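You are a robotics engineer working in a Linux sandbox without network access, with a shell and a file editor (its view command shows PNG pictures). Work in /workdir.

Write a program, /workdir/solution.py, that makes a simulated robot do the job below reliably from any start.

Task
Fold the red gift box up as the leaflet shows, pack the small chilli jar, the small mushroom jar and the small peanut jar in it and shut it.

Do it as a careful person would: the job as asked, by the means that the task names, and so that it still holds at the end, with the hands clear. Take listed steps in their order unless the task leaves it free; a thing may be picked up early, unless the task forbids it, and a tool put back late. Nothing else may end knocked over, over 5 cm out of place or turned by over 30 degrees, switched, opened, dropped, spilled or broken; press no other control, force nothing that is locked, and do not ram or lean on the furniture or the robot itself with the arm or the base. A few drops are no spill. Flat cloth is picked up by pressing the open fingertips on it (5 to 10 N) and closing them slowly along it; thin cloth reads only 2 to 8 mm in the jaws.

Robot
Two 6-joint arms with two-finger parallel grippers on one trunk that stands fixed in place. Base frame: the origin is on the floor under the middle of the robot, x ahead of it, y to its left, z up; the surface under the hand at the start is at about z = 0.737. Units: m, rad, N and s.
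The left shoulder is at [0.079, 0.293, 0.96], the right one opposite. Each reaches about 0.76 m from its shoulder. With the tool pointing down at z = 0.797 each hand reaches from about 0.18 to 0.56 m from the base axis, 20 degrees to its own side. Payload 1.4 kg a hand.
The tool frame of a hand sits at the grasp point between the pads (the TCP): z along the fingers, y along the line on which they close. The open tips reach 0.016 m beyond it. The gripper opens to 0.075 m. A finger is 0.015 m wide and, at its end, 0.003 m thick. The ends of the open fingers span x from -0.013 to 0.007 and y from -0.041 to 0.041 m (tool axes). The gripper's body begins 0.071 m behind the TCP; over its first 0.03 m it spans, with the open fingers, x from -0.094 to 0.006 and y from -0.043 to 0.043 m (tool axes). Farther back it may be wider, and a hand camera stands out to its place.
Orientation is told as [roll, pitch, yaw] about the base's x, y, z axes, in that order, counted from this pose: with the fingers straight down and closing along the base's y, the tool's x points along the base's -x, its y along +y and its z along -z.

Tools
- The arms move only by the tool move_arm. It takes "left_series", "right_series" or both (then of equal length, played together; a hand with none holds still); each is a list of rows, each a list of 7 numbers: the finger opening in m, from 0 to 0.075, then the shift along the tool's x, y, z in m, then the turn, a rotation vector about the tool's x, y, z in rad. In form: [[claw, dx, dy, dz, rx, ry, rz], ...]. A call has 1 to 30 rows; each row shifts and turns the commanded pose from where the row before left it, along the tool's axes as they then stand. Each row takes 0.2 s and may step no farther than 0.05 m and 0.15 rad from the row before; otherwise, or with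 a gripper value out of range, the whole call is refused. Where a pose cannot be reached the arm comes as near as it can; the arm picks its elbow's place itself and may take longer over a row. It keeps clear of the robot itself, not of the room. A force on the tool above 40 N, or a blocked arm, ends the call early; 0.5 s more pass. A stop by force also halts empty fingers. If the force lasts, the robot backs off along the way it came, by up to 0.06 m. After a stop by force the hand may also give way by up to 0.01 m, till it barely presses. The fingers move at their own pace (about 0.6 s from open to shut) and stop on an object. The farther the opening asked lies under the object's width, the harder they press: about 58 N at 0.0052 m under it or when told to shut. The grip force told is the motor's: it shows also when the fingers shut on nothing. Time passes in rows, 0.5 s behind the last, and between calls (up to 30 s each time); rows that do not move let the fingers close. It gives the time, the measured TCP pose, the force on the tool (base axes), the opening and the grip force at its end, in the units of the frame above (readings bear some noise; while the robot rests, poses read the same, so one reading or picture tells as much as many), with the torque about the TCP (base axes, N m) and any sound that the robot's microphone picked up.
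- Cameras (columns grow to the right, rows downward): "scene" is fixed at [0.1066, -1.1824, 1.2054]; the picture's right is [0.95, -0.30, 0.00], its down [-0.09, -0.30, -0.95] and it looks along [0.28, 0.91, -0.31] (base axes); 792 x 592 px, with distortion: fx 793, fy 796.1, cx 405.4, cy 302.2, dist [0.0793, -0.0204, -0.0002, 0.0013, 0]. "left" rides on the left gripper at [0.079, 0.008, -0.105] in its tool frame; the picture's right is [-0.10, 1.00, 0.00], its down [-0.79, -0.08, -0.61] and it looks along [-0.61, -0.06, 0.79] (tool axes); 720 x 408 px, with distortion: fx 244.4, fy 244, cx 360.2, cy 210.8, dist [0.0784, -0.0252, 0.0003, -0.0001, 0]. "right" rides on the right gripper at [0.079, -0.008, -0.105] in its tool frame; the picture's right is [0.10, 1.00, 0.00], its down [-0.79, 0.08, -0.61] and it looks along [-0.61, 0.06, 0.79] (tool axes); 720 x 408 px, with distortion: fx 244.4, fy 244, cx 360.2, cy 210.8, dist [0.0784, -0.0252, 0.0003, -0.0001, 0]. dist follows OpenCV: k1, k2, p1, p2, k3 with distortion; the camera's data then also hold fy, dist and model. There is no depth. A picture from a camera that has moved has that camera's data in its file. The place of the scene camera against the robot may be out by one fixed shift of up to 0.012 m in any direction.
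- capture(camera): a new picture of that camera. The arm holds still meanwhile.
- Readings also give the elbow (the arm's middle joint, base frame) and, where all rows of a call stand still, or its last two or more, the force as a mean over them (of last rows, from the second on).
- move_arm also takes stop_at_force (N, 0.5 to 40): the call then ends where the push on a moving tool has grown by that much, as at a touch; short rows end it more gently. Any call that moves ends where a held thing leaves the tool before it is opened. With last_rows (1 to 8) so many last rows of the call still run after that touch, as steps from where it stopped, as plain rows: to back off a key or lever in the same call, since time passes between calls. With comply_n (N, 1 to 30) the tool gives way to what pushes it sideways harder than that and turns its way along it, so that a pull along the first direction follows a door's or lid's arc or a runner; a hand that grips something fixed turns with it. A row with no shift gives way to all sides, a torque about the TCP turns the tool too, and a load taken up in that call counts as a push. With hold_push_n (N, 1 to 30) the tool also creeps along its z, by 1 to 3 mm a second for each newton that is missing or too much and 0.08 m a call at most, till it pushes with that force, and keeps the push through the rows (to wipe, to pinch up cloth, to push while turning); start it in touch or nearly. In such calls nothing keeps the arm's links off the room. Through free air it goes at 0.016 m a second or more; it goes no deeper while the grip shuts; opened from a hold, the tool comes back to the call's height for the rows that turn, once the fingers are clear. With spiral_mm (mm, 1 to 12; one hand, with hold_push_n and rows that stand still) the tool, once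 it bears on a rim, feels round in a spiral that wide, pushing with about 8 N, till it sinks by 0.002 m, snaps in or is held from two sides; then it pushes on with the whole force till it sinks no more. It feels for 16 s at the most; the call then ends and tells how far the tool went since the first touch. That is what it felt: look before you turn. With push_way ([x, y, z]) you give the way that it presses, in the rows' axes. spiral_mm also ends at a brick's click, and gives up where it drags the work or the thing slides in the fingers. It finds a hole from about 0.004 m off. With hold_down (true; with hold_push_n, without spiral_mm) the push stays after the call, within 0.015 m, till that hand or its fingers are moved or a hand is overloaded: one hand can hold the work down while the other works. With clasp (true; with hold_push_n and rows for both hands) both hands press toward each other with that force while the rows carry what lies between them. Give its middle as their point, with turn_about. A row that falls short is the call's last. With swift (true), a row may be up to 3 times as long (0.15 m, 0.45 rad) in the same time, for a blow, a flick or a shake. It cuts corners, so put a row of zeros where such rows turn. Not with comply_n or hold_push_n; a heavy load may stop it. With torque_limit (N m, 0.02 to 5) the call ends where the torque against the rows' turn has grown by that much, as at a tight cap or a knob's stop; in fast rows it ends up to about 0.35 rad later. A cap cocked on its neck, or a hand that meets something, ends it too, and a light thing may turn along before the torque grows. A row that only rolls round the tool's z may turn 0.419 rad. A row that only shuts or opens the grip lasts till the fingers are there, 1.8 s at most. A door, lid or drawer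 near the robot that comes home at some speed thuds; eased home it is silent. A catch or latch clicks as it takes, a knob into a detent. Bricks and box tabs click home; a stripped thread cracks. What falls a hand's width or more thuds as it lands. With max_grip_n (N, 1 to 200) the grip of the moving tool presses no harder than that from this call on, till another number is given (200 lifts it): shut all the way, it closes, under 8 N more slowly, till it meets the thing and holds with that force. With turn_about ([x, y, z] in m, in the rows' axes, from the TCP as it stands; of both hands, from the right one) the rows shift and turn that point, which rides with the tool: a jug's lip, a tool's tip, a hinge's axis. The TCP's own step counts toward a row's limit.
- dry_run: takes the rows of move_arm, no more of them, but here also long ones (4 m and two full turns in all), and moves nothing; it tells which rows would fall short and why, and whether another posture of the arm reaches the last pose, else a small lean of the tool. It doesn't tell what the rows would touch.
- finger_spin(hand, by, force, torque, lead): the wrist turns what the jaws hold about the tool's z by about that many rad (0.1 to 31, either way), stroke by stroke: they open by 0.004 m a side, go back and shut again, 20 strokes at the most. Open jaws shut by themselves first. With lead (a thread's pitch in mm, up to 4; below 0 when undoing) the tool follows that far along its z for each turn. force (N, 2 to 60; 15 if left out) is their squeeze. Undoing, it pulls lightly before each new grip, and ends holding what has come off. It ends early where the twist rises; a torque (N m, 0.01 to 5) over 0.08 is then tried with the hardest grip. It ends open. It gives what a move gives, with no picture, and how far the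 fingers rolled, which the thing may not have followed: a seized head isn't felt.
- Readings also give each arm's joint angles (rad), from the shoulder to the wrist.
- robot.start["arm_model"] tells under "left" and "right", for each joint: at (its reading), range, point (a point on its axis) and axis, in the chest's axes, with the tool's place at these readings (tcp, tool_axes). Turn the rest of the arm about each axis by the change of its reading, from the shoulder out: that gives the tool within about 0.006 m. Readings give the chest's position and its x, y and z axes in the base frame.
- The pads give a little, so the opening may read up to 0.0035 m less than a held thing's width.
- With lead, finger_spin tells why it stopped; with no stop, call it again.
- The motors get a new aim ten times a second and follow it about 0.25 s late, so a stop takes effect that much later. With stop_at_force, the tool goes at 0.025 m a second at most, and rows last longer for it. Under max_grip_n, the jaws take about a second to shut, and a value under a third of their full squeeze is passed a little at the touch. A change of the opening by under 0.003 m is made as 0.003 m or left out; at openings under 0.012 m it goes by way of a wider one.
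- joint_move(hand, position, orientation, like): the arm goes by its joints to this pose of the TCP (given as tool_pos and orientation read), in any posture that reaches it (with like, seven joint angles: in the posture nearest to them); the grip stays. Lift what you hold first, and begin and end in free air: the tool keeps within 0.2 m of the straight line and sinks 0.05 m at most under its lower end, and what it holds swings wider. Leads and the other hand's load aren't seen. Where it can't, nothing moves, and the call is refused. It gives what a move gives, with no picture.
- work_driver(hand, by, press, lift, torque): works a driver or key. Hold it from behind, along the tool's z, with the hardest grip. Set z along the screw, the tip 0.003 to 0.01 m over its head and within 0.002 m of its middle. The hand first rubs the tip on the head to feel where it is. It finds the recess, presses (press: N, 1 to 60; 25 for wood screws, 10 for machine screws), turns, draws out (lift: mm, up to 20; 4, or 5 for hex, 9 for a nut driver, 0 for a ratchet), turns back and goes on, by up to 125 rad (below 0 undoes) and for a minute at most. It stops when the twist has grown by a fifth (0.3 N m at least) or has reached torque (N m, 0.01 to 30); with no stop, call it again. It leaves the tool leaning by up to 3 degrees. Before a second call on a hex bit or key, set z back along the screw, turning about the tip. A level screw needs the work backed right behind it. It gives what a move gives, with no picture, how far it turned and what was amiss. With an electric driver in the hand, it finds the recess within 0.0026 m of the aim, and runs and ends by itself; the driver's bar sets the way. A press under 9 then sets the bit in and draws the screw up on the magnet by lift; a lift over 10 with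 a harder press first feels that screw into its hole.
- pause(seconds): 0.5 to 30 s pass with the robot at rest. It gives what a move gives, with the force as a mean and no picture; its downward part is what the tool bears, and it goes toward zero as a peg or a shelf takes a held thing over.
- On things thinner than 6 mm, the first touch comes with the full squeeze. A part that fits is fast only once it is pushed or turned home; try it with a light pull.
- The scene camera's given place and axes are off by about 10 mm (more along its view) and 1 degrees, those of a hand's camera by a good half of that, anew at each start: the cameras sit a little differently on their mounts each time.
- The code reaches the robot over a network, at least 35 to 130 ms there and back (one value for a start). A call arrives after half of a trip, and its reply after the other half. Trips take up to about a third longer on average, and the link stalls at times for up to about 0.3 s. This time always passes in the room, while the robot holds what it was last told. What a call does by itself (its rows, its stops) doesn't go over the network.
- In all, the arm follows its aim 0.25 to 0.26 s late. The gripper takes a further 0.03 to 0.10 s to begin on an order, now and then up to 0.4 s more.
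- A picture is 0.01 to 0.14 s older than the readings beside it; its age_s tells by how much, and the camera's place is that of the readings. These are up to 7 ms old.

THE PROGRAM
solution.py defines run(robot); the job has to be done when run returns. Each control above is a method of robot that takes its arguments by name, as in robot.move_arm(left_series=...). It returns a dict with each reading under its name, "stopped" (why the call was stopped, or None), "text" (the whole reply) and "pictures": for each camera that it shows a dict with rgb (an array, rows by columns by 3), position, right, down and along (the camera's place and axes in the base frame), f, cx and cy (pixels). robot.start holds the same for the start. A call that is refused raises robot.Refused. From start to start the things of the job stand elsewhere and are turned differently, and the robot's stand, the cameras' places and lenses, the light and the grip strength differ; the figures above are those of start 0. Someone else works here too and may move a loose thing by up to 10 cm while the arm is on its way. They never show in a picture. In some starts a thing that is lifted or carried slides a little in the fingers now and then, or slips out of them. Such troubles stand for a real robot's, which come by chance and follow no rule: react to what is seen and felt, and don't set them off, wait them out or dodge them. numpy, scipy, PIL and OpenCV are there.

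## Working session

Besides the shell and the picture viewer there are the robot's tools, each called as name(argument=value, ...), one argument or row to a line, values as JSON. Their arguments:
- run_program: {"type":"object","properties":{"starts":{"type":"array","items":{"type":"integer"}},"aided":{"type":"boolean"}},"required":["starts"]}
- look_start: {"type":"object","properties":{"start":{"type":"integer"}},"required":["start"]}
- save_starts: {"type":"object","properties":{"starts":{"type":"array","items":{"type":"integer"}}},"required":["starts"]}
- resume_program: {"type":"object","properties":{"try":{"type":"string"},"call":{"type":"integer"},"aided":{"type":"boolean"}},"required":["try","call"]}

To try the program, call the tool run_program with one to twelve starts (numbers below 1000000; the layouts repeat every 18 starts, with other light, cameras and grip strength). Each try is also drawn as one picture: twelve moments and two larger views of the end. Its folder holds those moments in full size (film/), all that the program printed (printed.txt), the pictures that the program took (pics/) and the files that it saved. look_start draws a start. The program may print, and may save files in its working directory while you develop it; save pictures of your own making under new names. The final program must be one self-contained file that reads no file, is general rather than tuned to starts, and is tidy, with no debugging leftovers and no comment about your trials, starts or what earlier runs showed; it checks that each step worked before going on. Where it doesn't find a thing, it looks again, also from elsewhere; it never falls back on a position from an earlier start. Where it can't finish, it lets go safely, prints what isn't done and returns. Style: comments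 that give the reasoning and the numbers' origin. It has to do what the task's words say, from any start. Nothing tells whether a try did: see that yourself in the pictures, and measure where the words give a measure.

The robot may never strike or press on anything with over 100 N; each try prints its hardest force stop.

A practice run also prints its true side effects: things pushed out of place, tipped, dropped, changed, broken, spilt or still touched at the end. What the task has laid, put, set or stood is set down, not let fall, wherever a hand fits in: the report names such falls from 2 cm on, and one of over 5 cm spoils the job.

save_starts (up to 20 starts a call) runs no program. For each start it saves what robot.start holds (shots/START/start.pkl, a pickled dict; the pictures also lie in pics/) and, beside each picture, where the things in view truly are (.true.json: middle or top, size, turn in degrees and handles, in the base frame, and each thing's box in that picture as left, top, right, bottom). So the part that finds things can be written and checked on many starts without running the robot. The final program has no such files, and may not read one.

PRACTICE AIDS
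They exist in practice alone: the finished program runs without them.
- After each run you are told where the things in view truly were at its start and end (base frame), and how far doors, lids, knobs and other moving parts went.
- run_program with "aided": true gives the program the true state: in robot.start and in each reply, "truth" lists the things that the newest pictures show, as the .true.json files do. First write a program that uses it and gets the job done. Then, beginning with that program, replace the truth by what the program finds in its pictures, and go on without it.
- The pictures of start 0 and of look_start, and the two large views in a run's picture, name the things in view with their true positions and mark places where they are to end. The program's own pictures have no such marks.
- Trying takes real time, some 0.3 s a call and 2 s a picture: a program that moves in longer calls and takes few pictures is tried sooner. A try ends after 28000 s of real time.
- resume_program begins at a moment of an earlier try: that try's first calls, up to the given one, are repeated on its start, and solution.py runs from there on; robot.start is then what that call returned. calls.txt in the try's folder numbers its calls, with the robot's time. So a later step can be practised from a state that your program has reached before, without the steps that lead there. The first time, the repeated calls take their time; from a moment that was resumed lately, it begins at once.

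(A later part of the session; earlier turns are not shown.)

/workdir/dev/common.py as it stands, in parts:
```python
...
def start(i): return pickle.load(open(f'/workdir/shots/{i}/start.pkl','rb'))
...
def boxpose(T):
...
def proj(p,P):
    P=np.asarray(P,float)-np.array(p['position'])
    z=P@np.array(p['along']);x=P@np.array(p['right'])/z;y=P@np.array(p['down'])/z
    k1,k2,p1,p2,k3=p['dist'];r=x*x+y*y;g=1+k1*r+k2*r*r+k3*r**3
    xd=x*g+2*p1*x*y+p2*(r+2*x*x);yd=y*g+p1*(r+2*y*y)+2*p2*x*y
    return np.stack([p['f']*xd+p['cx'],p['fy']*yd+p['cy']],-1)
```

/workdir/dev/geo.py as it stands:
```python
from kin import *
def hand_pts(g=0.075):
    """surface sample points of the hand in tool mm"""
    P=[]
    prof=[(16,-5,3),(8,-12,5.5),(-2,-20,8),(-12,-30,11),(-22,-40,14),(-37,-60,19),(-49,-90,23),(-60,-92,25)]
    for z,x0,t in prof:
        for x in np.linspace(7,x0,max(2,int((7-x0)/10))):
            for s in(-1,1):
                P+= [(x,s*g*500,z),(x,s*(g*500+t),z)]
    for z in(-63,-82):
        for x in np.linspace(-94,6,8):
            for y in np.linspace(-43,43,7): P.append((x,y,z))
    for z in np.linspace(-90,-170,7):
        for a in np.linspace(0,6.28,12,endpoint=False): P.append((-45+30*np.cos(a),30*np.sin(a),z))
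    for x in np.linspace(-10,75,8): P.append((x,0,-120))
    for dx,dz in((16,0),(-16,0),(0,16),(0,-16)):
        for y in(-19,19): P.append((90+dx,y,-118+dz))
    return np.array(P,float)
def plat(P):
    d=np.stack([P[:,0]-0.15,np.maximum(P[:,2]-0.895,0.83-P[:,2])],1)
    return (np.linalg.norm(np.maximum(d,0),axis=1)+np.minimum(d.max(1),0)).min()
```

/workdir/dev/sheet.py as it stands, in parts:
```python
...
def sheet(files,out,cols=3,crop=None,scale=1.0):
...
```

View /workdir/out/a.png

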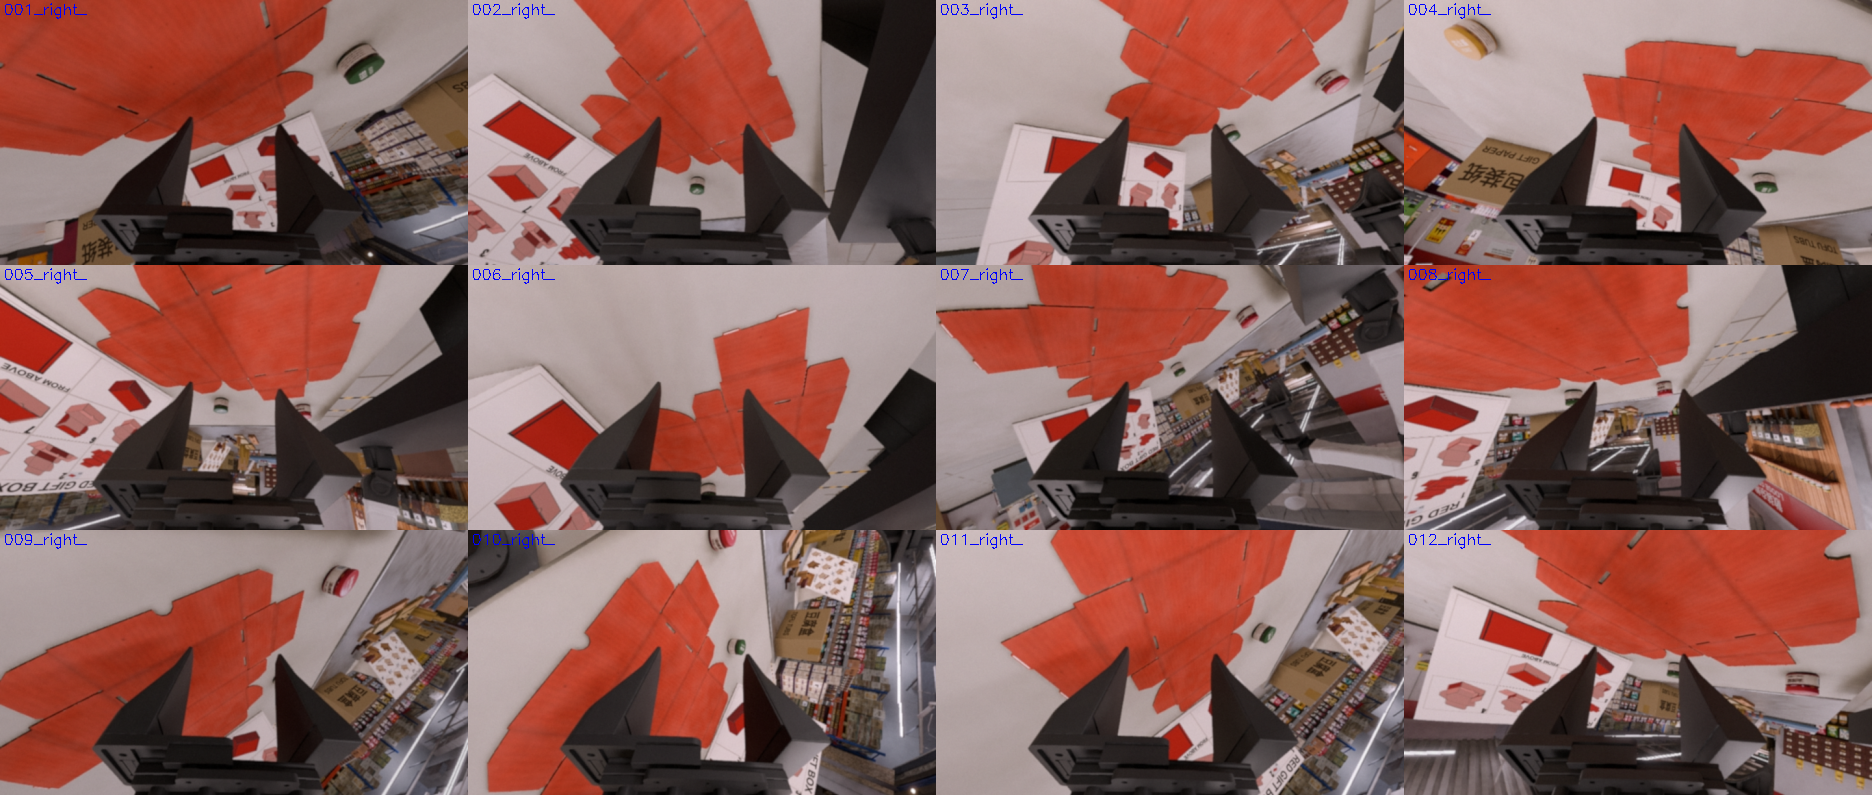

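```bash
cd /workdir && ls && ls dev runs && cat solution.py
```

```text
dev
out
pics
runs
shots
solution.py
start0
dev:
__pycache__
common.py
geo.py
kin.py
lib0.py
sheet.py
v.py

runs:
002_start12
003_start15
004_start12
005_start12
006_start12
007_start12
008_start12
009_start12
010_start15
011_start15
012_start12
013_start12
014_start12
015_start12
016_start12
017_start12
018_start12
018_start15
018_start6
018_start8
import sys; sys.path.insert(0,'/workdir/dev')
from geo import *
np.set_printoptions(suppress=True)
def run(robot):
    b=Bot(robot); b.frame(); rng=np.random.default_rng(1); H=hand_pts()/1000
    pickle.dump({k:v for k,v in robot.start.items() if k!='pictures'},open('start.pkl','wb'))
    log=[]
    for h,o,s in(('right','left',-1),('left','right',1)):
        K=Kin(robot.start,h)
        b.go(**{o:(np.array([0.3,-s*0.42,0.98]),R0,0.075)})
        q=K.at.copy(); n=0
        while n<16:
            R=rx(-s*rng.uniform(-10,55))@ry(-rng.uniform(-5,40))@rz(-s*rng.uniform(-70,110))@R0
            p=np.array([rng.uniform(0.27,0.55),s*rng.uniform(-0.05,0.28),rng.uniform(0.8,0.93)])
            q1,e=K.ik(p,R,q)
            if e>1e-3 or np.minimum(q1-K.rng[:,0],K.rng[:,1]-q1).min()<0.05: continue
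            c=p+R@[0.079,0,-0.105]; a=R@[-0.4,0,0.92]; d=b.o+[0.04,0,0]-c
            if a@d/np.linalg.norm(d)<0.85: continue
            path=[K.fk(q+(q1-q)*t)[:2] for t in np.linspace(0,1,9)[1:]]
            if any(plat(pp+H@RR.T)<0.03 or (pp+H@RR.T)[:,2].min()<0.79 or (pp+H@RR.T)[:,0].max()>0.64 for pp,RR in path): continue
            b.go(**{h:path},hold=1,v=0.048); q=q1; n+=1; b.cap(h)
        b.go(**{h:[K.fk(q+(K.at-q)*t)[:2] for t in np.linspace(0,1,9)[1:]]})
        R=ry(-10)
        b.go(**{h:b.P(0,s*80,30,R,0)}); b.cap(h,'closed')
        for d in [(0,0,-10),(0,0,-35),(20,0,-35),(-20,0,-35),(0,25,-35),(0,-25,-35),(0,0,-35),(0,0,-10),(0,0,30)]:
            b.go(**{h:b.P(d[0],s*80+d[1],d[2],R,0)},v=0.015,hold=3)
            log.append((h,[np.array(x) for x in b.cmd[h]],{k:v for k,v in b.last.items() if k!='truth'}))
            if d[2]==-35 and (d[0] or d[1]): b.cap(h,'load')
        b.go(**{h:b.P(0,s*150,200,R,0.075)})
    pickle.dump(log,open('log.pkl','wb'))
```

```bash
cd /workdir && cat dev/lib0.py dev/common.py dev/kin.py dev/geo.py dev/v.py dev/sheet.py
```

```text
import numpy as np, cv2, time, pickle
from scipy.spatial.transform import Rotation as Rot
R0=np.diag([-1.,1,-1])
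def rx(d): return Rot.from_euler('x',d,degrees=True).as_matrix()
def ry(d): return Rot.from_euler('y',d,degrees=True).as_matrix()
def rz(d): return Rot.from_euler('z',d,degrees=True).as_matrix()
def rv(R): return Rot.from_matrix(R).as_rotvec()
def ex(v): return Rot.from_rotvec(v).as_matrix()
class Bot:
    def __init__(s,robot):
        s.r=robot; s.last=robot.start; s.truth={}
        if 'left_tool_pos' not in s.last: s.last=robot.pause(seconds=0.5)
        s.cmd={h:[*s.meas(h),s.last[h+'_gripper_width']] for h in('left','right')}
        for h in s.cmd:
            if s.cmd[h][2]<0.004: s.cmd[h][2]=0
        s.upd(robot.start); s.n=0
    def upd(s,r):
        for t in r.get('truth',[]): s.truth[t['name'].replace('red gift box ','')]=t
    def meas(s,h):
        return np.array(s.last[h+'_tool_pos']),Rot.from_euler('xyz',s.last[h+'_orientation']).as_matrix()@R0
    def F(s,h): return np.array(s.last[h+'_contact_force'])
    def go(s,left=None,right=None,v=0.04,w=0.14,hold=0,**kw):
        W={h:(x if isinstance(x,list) else [x]) for h,x in(('left',left),('right',right)) if x is not None}
        n=max(len(x) for x in W.values()); rows={h:[] for h in W}
        for i in range(n):
            tg={}
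            for h in W:
                t=list(W[h][min(i,len(W[h])-1)])+[None]*2
                tg[h]=[s.cmd[h][k] if t[k] is None else t[k] for k in range(3)]
            m=max(1,int(np.ceil(max(max(np.linalg.norm(tg[h][0]-s.cmd[h][0])/v,np.linalg.norm(rv(s.cmd[h][1].T@tg[h][1]))/w) for h in W)-1e-6)))
            for h in W:
                p,R,g=s.cmd[h]; dp=(np.array(tg[h][0])-p)/m; dr=rv(R.T@tg[h][1])/m
                for k in range(m):
                    rows[h].append([float(np.clip(tg[h][2],0,0.075)),*map(float,R.T@dp),*map(float,dr)]); R=R@ex(dr)
                s.cmd[h]=[np.array(tg[h][0],float),tg[h][1],tg[h][2]]
        for h in W: rows[h]+=[[rows[h][-1][0],0,0,0,0,0,0]]*hold
        N=len(rows[h])
        for a in range(0,N,30):
            s.last=s.r.move_arm(**{h+'_series':rows[h][a:a+30] for h in W},**kw); s.upd(s.last)
            why=s.last['stopped'] or ' '.join(l for l in s.last['text'].split('\n') if 'short by' in l or 'out of reach' in l)
            if why:
                print('STOP',why[:250])
                for h in W: s.cmd[h][:2]=s.meas(h)
                break
        for l in s.last['text'].split('\n'):
            if 'sound' in l or 'heard' in l: print('   ',l)
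        return s.last
    def cap(s,c,tag=''):
        r=s.r.capture(camera=c); s.upd(r); s.n+=1
        p=r['pictures'][c]
        pickle.dump({'pic':p,'truth':r.get('truth'),'last':{k:v for k,v in s.last.items() if k not in('pictures','truth')},'cam':c},open(f'c{s.n:03d}_{c}_{tag}.pkl','wb'))
        return p
    def angles(s):
        ab=lambda n:''.join(w[0] for w in n.split())
        return ' '.join(f"{ab(t['name'][13:])}={t['now']:.0f}" for t in sorted(s.last.get('truth',[]),key=lambda t:t['name']) if 'now' in t and abs(t['now'])>0.5)
    def frame(s):
        PIV={'back wall':(61.5,0),'front wall':(-61.5,0),'left outer wall':(0,103.4),'right outer wall':(0,-103.4)}
        T=s.truth;A=[(0,0)];B=[T['red gift box']['centre'][:2]]
        for k,v in PIV.items():
            if k in T: A.append(v);B.append(T[k]['pivot'][:2])
        A=np.array(A)/1000;B=np.array(B);a=A-A.mean(0);b=B-B.mean(0)
        th=np.arctan2((a[:,0]*b[:,1]-a[:,1]*b[:,0]).sum(),(a*b).sum())
        s.B=rz(np.degrees(th)); s.o=np.array([*(B.mean(0)-s.B[:2,:2]@A.mean(0)),T['red gift box']['foot_top_z'][0]])
    def P(s,x,y,z,R=np.eye(3),g=None,tip=(0,0,16)):
        Rw=s.B@R@R0
        return (s.o+s.B@np.array([x,y,z])/1000-Rw@np.array(tip)/1000,Rw,g)
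    def tip(s,h,tip=(0,0,16),cmd=False):
        p,R=s.cmd[h][:2] if cmd else s.meas(h)
        return s.B.T@(p+R@np.array(tip)/1000-s.o)*1000
    def show(s,tag,hs='lr'):
        f=lambda v:'('+','.join(f'{x:.1f}' for x in v)+')'
        b=s.truth.get('red gift box')
        print(tag,' '.join(f"{h[0].upper()}{f(s.tip(h))}F{f(s.B.T@s.F(h))}" for h in('left','right') if h[0] in hs),s.angles(),'box',np.round(s.B.T@(np.array(b['centre'])-s.o)*1000).astype(int).tolist(),b['yaw'],b['tilt'])
import json,pickle,numpy as np,cv2,sys
sys.path.insert(0,'/workdir/dev')
from sheet import sheet
def truth(i):
    T={}
    for c in ['scene','left','right']:
        for t in json.load(open(f'/workdir/shots/{i}/pics/000_{c}.true.json'))['things']: T[t['name']]=t
    return T
def start(i): return pickle.load(open(f'/workdir/shots/{i}/start.pkl','rb'))
PIV={'back wall':(61.5,0),'front wall':(-61.5,0),'left back ear':(94.8,99.8),'left front ear':(-94.8,99.8),'right back ear':(94.8,-99.8),'right front ear':(-94.8,-99.8),'left inner wall':(0,175),'right inner wall':(0,-175),'left lid wing':(184.5,92.5),'right lid wing':(184.5,-92.5),'left outer wall':(0,103.4),'right outer wall':(0,-103.4),'left wall top':(0,168.2),'right wall top':(0,-168.2)}
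def boxpose(T):
    A=[(0,0)];B=[T['red gift box']['centre'][:2]]
    for k,v in PIV.items():
        if 'red gift box '+k in T: A.append(v);B.append(T['red gift box '+k]['pivot'][:2])
    A=np.array(A)/1000;B=np.array(B);a=A-A.mean(0);b=B-B.mean(0)
    th=np.arctan2((a[:,0]*b[:,1]-a[:,1]*b[:,0]).sum(),(a*b).sum())
    R=np.array([[np.cos(th),-np.sin(th)],[np.sin(th),np.cos(th)]])
    c=B.mean(0)-R@A.mean(0)
    return c[0],c[1],th,T['red gift box']['foot_top_z'][0]
def proj(p,P):
    P=np.asarray(P,float)-np.array(p['position'])
    z=P@np.array(p['along']);x=P@np.array(p['right'])/z;y=P@np.array(p['down'])/z
    k1,k2,p1,p2,k3=p['dist'];r=x*x+y*y;g=1+k1*r+k2*r*r+k3*r**3
    xd=x*g+2*p1*x*y+p2*(r+2*x*x);yd=y*g+p1*(r+2*y*y)+2*p2*x*y
    return np.stack([p['f']*xd+p['cx'],p['fy']*yd+p['cy']],-1)
from lib0 import *
from common import *
class Kin:
    def __init__(s,st,h):
        m=st['arm_model'][h]; k=[0,1,3,4,5,6]
        C=np.array(st['chest axes']).T; c=np.array(st['chest position'])
        s.at=np.array(m['at'])[k]; s.rng=np.array(m['range'])[k]
        s.pt=np.array(m['point'])[k]@C.T+c; s.ax=np.array(m['axis'])[k]@C.T; s.ax/=np.linalg.norm(s.ax,axis=1)[:,None]
        s.tcp=C@m['tcp']+c; s.R=Rot.from_matrix(C@np.array(m['tool_axes']).T).as_matrix()
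    def fk(s,q):
        R=np.eye(3);t=np.zeros(3);P=[];A=[]
        for i in range(6):
            P.append(R@s.pt[i]+t);A.append(R@s.ax[i])
            Q=cv2.Rodrigues(s.ax[i]*(q[i]-s.at[i]))[0]
            t=t+R@(s.pt[i]-Q@s.pt[i]);R=R@Q
        return R@s.tcp+t,R@s.R,np.array(P),np.array(A)
    def ik(s,p,R,q=None):
        q=s.at.copy() if q is None else q.copy()
        for i in range(60):
            p0,R_,P,A=s.fk(q); e=np.r_[p-p0,0.2*rv(R@R_.T)]
            if np.linalg.norm(e)<1e-4: break
            J=np.vstack([np.cross(A,p0-P).T,0.2*A.T])
            d=J.T@np.linalg.solve(J@J.T+1e-5*np.eye(6),e); d*=min(1,0.4/np.abs(d).max())
            q=np.clip(q+d,s.rng[:,0],s.rng[:,1])
        return q,np.linalg.norm(e)
    def margin(s,p,R):
        q,e=s.ik(p,R)
        m=np.minimum(q-s.rng[:,0],s.rng[:,1]-q)
        return (np.degrees(m.min()) if e<1e-3 else -e*1000),int(m.argmin())+1,q
from kin import *
def hand_pts(g=0.075):
    """surface sample points of the hand in tool mm"""
    P=[]
    prof=[(16,-5,3),(8,-12,5.5),(-2,-20,8),(-12,-30,11),(-22,-40,14),(-37,-60,19),(-49,-90,23),(-60,-92,25)]
    for z,x0,t in prof:
        for x in np.linspace(7,x0,max(2,int((7-x0)/10))):
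            for s in(-1,1):
                P+= [(x,s*g*500,z),(x,s*(g*500+t),z)]
    for z in(-63,-82):
        for x in np.linspace(-94,6,8):
            for y in np.linspace(-43,43,7): P.append((x,y,z))
    for z in np.linspace(-90,-170,7):
        for a in np.linspace(0,6.28,12,endpoint=False): P.append((-45+30*np.cos(a),30*np.sin(a),z))
    for x in np.linspace(-10,75,8): P.append((x,0,-120))
    for dx,dz in((16,0),(-16,0),(0,16),(0,-16)):
        for y in(-19,19): P.append((90+dx,y,-118+dz))
    return np.array(P,float)
def plat(P):
    d=np.stack([P[:,0]-0.15,np.maximum(P[:,2]-0.895,0.83-P[:,2])],1)
    return (np.linalg.norm(np.maximum(d,0),axis=1)+np.minimum(d.max(1),0)).min()
#!/usr/bin/env python3
# v.py RUN [glob] [cols] [scale] [x0 y0 x1 y1]
import sys,glob
from common import *
a=sys.argv
d=sorted(glob.glob('/workdir/runs/*'))[-1] if a[1]=='l' else glob.glob(f'/workdir/runs/{int(a[1]):03d}_*')[0]
fs=sorted(sum([glob.glob(d+'/c'+g+'.pkl') for g in (a[2] if len(a)>2 else '*').split(',')],[]))
ims=[]
sc=float(a[4]) if len(a)>4 else 1
for f in fs:
    im=pickle.load(open(f,'rb'))['pic']['rgb'][...,::-1].copy()
    if len(a)>8 and 'scene' in f: x0,y0,x1,y1=map(int,a[5:9]); im=im[y0:y1,x0:x1]
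    s=sc if ('scene' in f or len(a)<=8) else (int(a[7])-int(a[5]))*sc/720
    im=cv2.resize(im,None,fx=s,fy=s,interpolation=cv2.INTER_CUBIC if s>1 else cv2.INTER_AREA)
    cv2.putText(im,f.split('/')[-1][1:-4],(3,14),0,0.5,(255,0,0),1); ims.append(im)
sheet(ims,'/workdir/out/a.png',cols=int(a[3]) if len(a)>3 else 2)
import cv2,numpy as np,sys
def sheet(files,out,cols=3,crop=None,scale=1.0):
    ims=[]
    for f in files:
        im=cv2.imread(f) if isinstance(f,str) else f
        if crop: im=im[crop[1]:crop[3],crop[0]:crop[2]]
        if scale!=1: im=cv2.resize(im,None,fx=scale,fy=scale,interpolation=cv2.INTER_AREA if scale<1 else cv2.INTER_CUBIC)
        im=im.copy()
        if isinstance(f,str): cv2.putText(im,f[-28:],(3,14),0,0.45,(0,255,255),1)
        ims.append(im)
    h=max(i.shape[0] for i in ims);w=max(i.shape[1] for i in ims)
    rows=(len(ims)+cols-1)//cols
    S=np.zeros((rows*h,cols*w,3),np.uint8)
    for k,im in enumerate(ims):
        S[(k//cols)*h:(k//cols)*h+im.shape[0],(k%cols)*w:(k%cols)*w+im.shape[1]]=im
    cv2.imwrite(out,S)
```

View /workdir/start0/pics/000_scene.png

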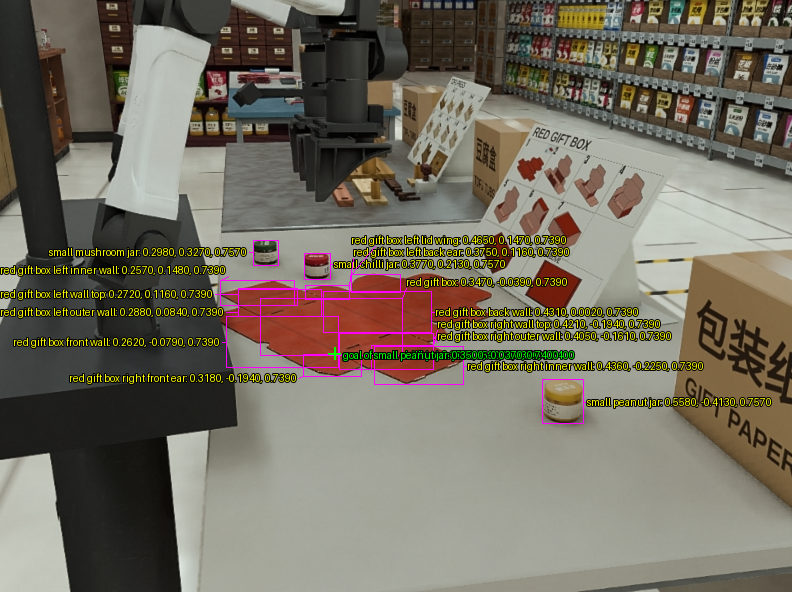

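```bash
cd /workdir && ls runs/018_start12 | head -60; python3 - <<'E'
import pickle,json
d=pickle.load(open('runs/018_start12/c003_right_.pkl','rb'))
print({k:v for k,v in d['pic'].items() if k!='rgb'})
for t in d['truth'][:5]: print(t)
print([t for t in d['truth'] if 'jar' in t['name']][:1])
print(d['last']['text'])
E
python3 - <<'E'
import sys,glob; sys.path.insert(0,'/workdir/dev')
from common import *
fs=sorted(glob.glob('/workdir/runs/018_start12/c*.pkl'))
ims=[pickle.load(open(f,'rb'))['pic']['rgb'][...,::-1] for f in [fs[i] for i in (0,3,7,16)]]
sheet(ims,'/workdir/out/a.png',cols=2)
E
```

```text
c001_right_.pkl
c002_right_.pkl
c003_right_.pkl
c004_right_.pkl
c005_right_.pkl
c006_right_.pkl
c007_right_.pkl
c008_right_.pkl
c009_right_.pkl
c010_right_.pkl
c011_right_.pkl
c012_right_.pkl
c013_right_.pkl
c014_right_.pkl
c015_right_.pkl
c016_right_.pkl
c017_right_closed.pkl
c018_right_load.pkl
c019_right_load.pkl
c020_right_load.pkl
c021_right_load.pkl
c022_left_.pkl
c023_left_.pkl
c024_left_.pkl
c025_left_.pkl
c026_left_.pkl
c027_left_.pkl
c028_left_.pkl
c029_left_.pkl
c030_left_.pkl
c031_left_.pkl
c032_left_.pkl
c033_left_.pkl
c034_left_.pkl
c035_left_.pkl
c036_left_.pkl
c037_left_.pkl
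c038_left_closed.pkl
c039_left_load.pkl
c040_left_load.pkl
c041_left_load.pkl
c042_left_load.pkl
calls.txt
film
film.png
log.pkl
pics
printed.txt
solution.py
start.pkl
{'position': array([ 0.4342, -0.2477,  0.9921]), 'right': array([-0.7444,  0.6141,  0.2623]), 'down': array([0.5239, 0.2936, 0.7996]), 'along': array([ 0.4141,  0.7325, -0.5403]), 'f': 244.4, 'cx': 360.2, 'cy': 210.8, 'fy': 244.0, 'dist': array([ 0.0784, -0.0252,  0.0003, -0.0001,  0.    ]), 'model': 'radial', 'age_s': 0.032}
{'name': 'red gift box', 'centre': [0.41, 0.004, 0.737], 'size': [0.206, 0.123, 0.003], 'yaw': -94.0, 'tilt': 0, 'foot_top_z': [0.735, 0.738]}
{'name': 'small chilli jar', 'centre': [0.498, 0.3, 0.755], 'size': [0.046, 0.046, 0.039], 'yaw': -107.0, 'tilt': 0, 'foot_top_z': [0.735, 0.774]}
{'name': 'red gift box inside', 'top': [0.413, 0.003, 0.738], 'size': [0.162, 0.096], 'yaw': -94.0}
{'name': 'small mushroom jar', 'centre': [0.661, 0.23, 0.755], 'size': [0.046, 0.046, 0.039], 'yaw': -100.0, 'tilt': 0, 'foot_top_z': [0.735, 0.774]}
{'name': 'small peanut jar', 'centre': [0.446, -0.357, 0.755], 'size': [0.046, 0.046, 0.039], 'yaw': 10.0, 'tilt': 0, 'foot_top_z': [0.735, 0.774]}
[{'name': 'small chilli jar', 'centre': [0.498, 0.3, 0.755], 'size': [0.046, 0.046, 0.039], 'yaw': -107.0, 'tilt': 0, 'foot_top_z': [0.735, 0.774]}]
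time_s: 11.1
left_tool_pos: [0.2975, 0.4204, 0.9796]
left_orientation: [0.012, 0.002, 0.0]
left_contact_force: [-0.3, -1.0, -0.9]
left_torque: [0.05, -0.02, -0.01]
left_gripper_width: 0.0749
left_grip_force: 0.1
left_joint angles: [-0.398, 0.126, 0.0, 1.693, 1.319, 1.583, -0.396]
left_elbow: [0.1089, 0.3211, 1.222]
right_tool_pos: [0.4874, -0.152, 0.9196]
right_orientation: [0.306, -0.279, 0.698]
right_contact_force: [-3.2, -1.0, -0.8]
right_torque: [0.0, -0.06, 0.0]
right_gripper_width: 0.0749
right_grip_force: 0.1
right_joint angles: [0.234, 0.813, 0.0, 0.934, 1.286, 1.175, -0.487]
right_elbow: [0.266, -0.2511, 1.142]
right joints allow a turn about the tool's z of: [2.618, -1.571]
chest position: [-0.0001, -0.0, 0.9599]
chest axes: [[1.0, 0.0, 0.0], [0.0, 1.0, 0.0], [0.0, 0.0, 1.0]]
```

View /workdir/out/a.png

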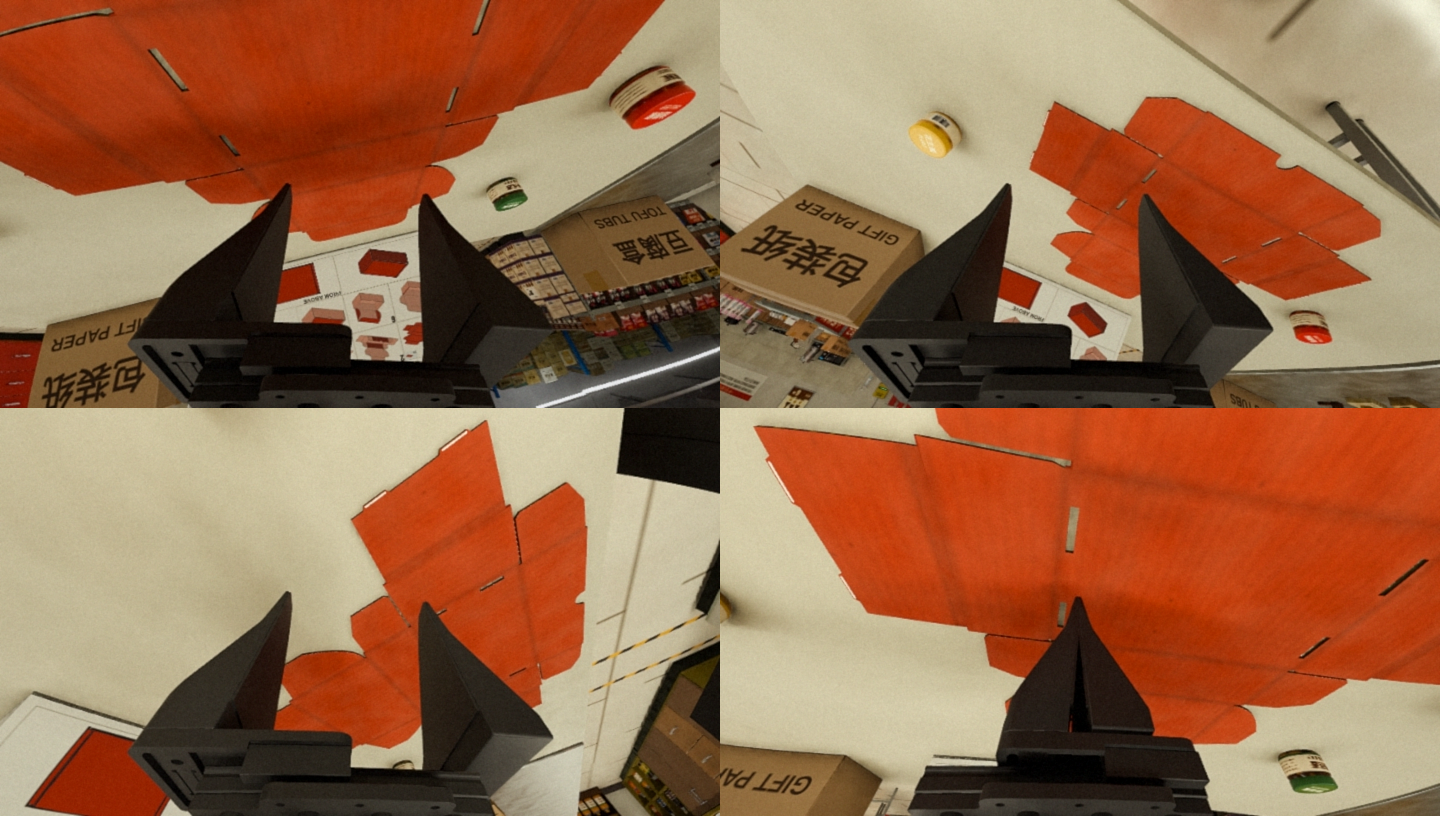

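```bash
cd /workdir && cat > dev/fit0.py <<'E'
from geo import *
import glob
from scipy.ndimage import map_coordinates
HALF=[(-126.3,10),(-126.3,99.8),(-124,99.8),(-124,140),(-110,155),(-64,155),(-64,103.4),None,(-57,175),(-57,236),(57,236),(57,175),None,(64,155),(110,155),(124,140),(124,105),None,(132.5,106.5),(140.5,117.5),(156.5,132.5),(178.5,145.5),(218,145.5),(236,92.5),None,(245,87),(280,87),None,(298,70),(298,0)]
def samples(half=HALF,step=5):
    P=[];N=[]
    for s in(1,-1):
        for a,b in zip(half[:-1],half[1:]):
            if a is None or b is None: continue
            a=np.array(a,float);b=np.array(b,float);L=np.linalg.norm(b-a)
            if L<6: continue
            d=(b-a)/L;n=np.array([-d[1],d[0]])
            for t in np.linspace(3,L-3,max(1,int(L/step))):
                P.append([*(a+d*t)*[1,s],3]);N.append([*n*[1,s],0])
    return np.array(P)/1000,np.array(N)
def red(rgb):
    f=rgb.astype(np.float32); return f[...,0]-f[...,1]
def camT(p): return np.array(p['position']),Rot.from_matrix(np.array([p['right'],p['down'],p['along']]).T).as_matrix()
def pr(p,c,C,P): return proj({**p,'position':c,'right':C[:,0],'down':C[:,1],'along':C[:,2]},P)
def fitcam(pic,P,N,c,C,ranges=(30,20,12,6,4,3,3)):
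    im=cv2.GaussianBlur(red(pic['rgb']),(0,0),0.8); G=cv2.GaussianBlur(pic['rgb'][...,1].astype(np.float32),(0,0),1)
    for rg in ranges:
        Q=(P-c)@C; u=pr(pic,c,C,P); T=np.cross(N,[0,0,1])
        t=pr(pic,c,C,P+T*1e-3)-u; n=np.c_[t[:,1],-t[:,0]]; n/=np.linalg.norm(n,axis=1)[:,None]; n*=np.sign(((pr(pic,c,C,P+N*1e-3)-u)*n).sum(1))[:,None]
        ok=(Q[:,2]>0.03)&(np.hypot(Q[:,0],Q[:,1])<1.6*Q[:,2])&(u[:,0]>8)&(u[:,0]<712)&(u[:,1]>8)&(u[:,1]<400)
        ds=np.arange(-rg-5,rg+5.01,0.5); X=u[:,None]+n[:,None]*ds[None,:,None]
        v=map_coordinates(im,[X[...,1],X[...,0]],order=1,mode='nearest'); g=map_coordinates(G,[X[...,1],X[...,0]],order=1,mode='nearest')
        d=(v[:,8:-12]-v[:,12:-8]); d=d*(g[:,20:]>100)*(v[:,20:]<0.4*v[:,:-20])
        k=d.argmax(1); i=np.arange(len(k)); ok&=(d[i,k]>30)&(k>0)&(k<d.shape[1]-1); k=np.clip(k,1,d.shape[1]-2)
        a,b,e=d[i,k-1],d[i,k],d[i,k+1]; off=ds[k+10]+0.5*np.clip(0.5*(a-e)/np.minimum(a-2*b+e,-1e-6),-1,1)
        tg=u+n*off[:,None]
        for it in range(4):
            u=pr(pic,c,C,P); r=((tg-u)*n).sum(1)
            J=np.stack([((pr(pic,c+d[:3],ex(d[3:])@C,P)-u)*n).sum(1)/1e-5 for d in np.eye(6)*1e-5],1)
            w=ok/(1+(r/(rg/5 if it else rg))**2)
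            H=(J*w[:,None]).T@J+np.diag([1/0.02**2]*3+[1/0.1**2]*3)
            d=np.linalg.solve(H,J.T@(w*r)); c=c+d[:3]; C=ex(d[3:])@C
    return c,C,r,ok,H,tg
def tframe(tr):
    T={t['name']:t for t in tr}; x,y,th,z=boxpose(T); return np.array([x,y,z]),rz(np.degrees(th))
if __name__=='__main__':
    P,N=samples(); out=[]
    gx,gy=np.meshgrid(np.arange(-140,310,.4),np.arange(250,-10,-.4)); acc=0;wt=0
    for run in sorted(glob.glob('/workdir/runs/018_*')):
        o,B=tframe(pickle.load(open(run+'/start.pkl','rb'))['truth'])
        for f in sorted(glob.glob(run+'/c*.pkl')):
            d=pickle.load(open(f,'rb')); p=d['pic']; c0,C0=camT(p)
            c,C,r,ok,H,tg=fitcam(p,o+P@B.T,N@B.T,c0,C0)
            if ok.sum()>100 and np.median(abs(r[ok]))<0.8 and 'start12' in f:
              for s in (1,-1):
                W=o+np.stack([gx,s*gy,gx*0+3],-1)/1000@B.T; u=pr(p,c,C,W).astype(np.float32); Q=(W-c)@C
                im=cv2.remap(p['rgb'],u[...,0],u[...,1],cv2.INTER_CUBIC).astype(float)
                good=cv2.erode((cv2.medianBlur(p['rgb'][...,0],9)>90).astype(np.uint8),np.ones((7,7)))
                w=cv2.remap(good,u[...,0],u[...,1],0)*(Q[...,2]>0.03)*(np.hypot(Q[...,0],Q[...,1])<1.6*Q[...,2])*((c[2]-o[2])/np.linalg.norm(Q,axis=-1))**6/np.linalg.norm(Q,axis=-1)**4
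                acc=acc+im*w[...,None];wt=wt+w
            out.append((ok.sum(),np.median(abs(r[ok]))))
    print(np.round(np.percentile(out,[5,25,50,75,95],axis=0),2))
    im=(acc/(wt[...,None]+1e-9)).astype(np.uint8)[...,::-1].copy(); np.save('/workdir/out/rect.npy',im)
    for p in P[P[:,1]>=0]*1000: cv2.circle(im,(int((p[0]+140)/.4),int((250-p[1])/.4)),1,(255,0,0),-1)
    cv2.imwrite('/workdir/out/a.png',im)
E
time python3 dev/fit0.py
```

```text
[[1.0235e+02 2.2000e-01]
 [1.2975e+02 2.7000e-01]
 [1.6200e+02 3.3000e-01]
 [1.9800e+02 3.7000e-01]
 [2.4100e+02 4.4000e-01]]
real	0m16.159s
user	0m13.669s
sys	0m1.005s
```

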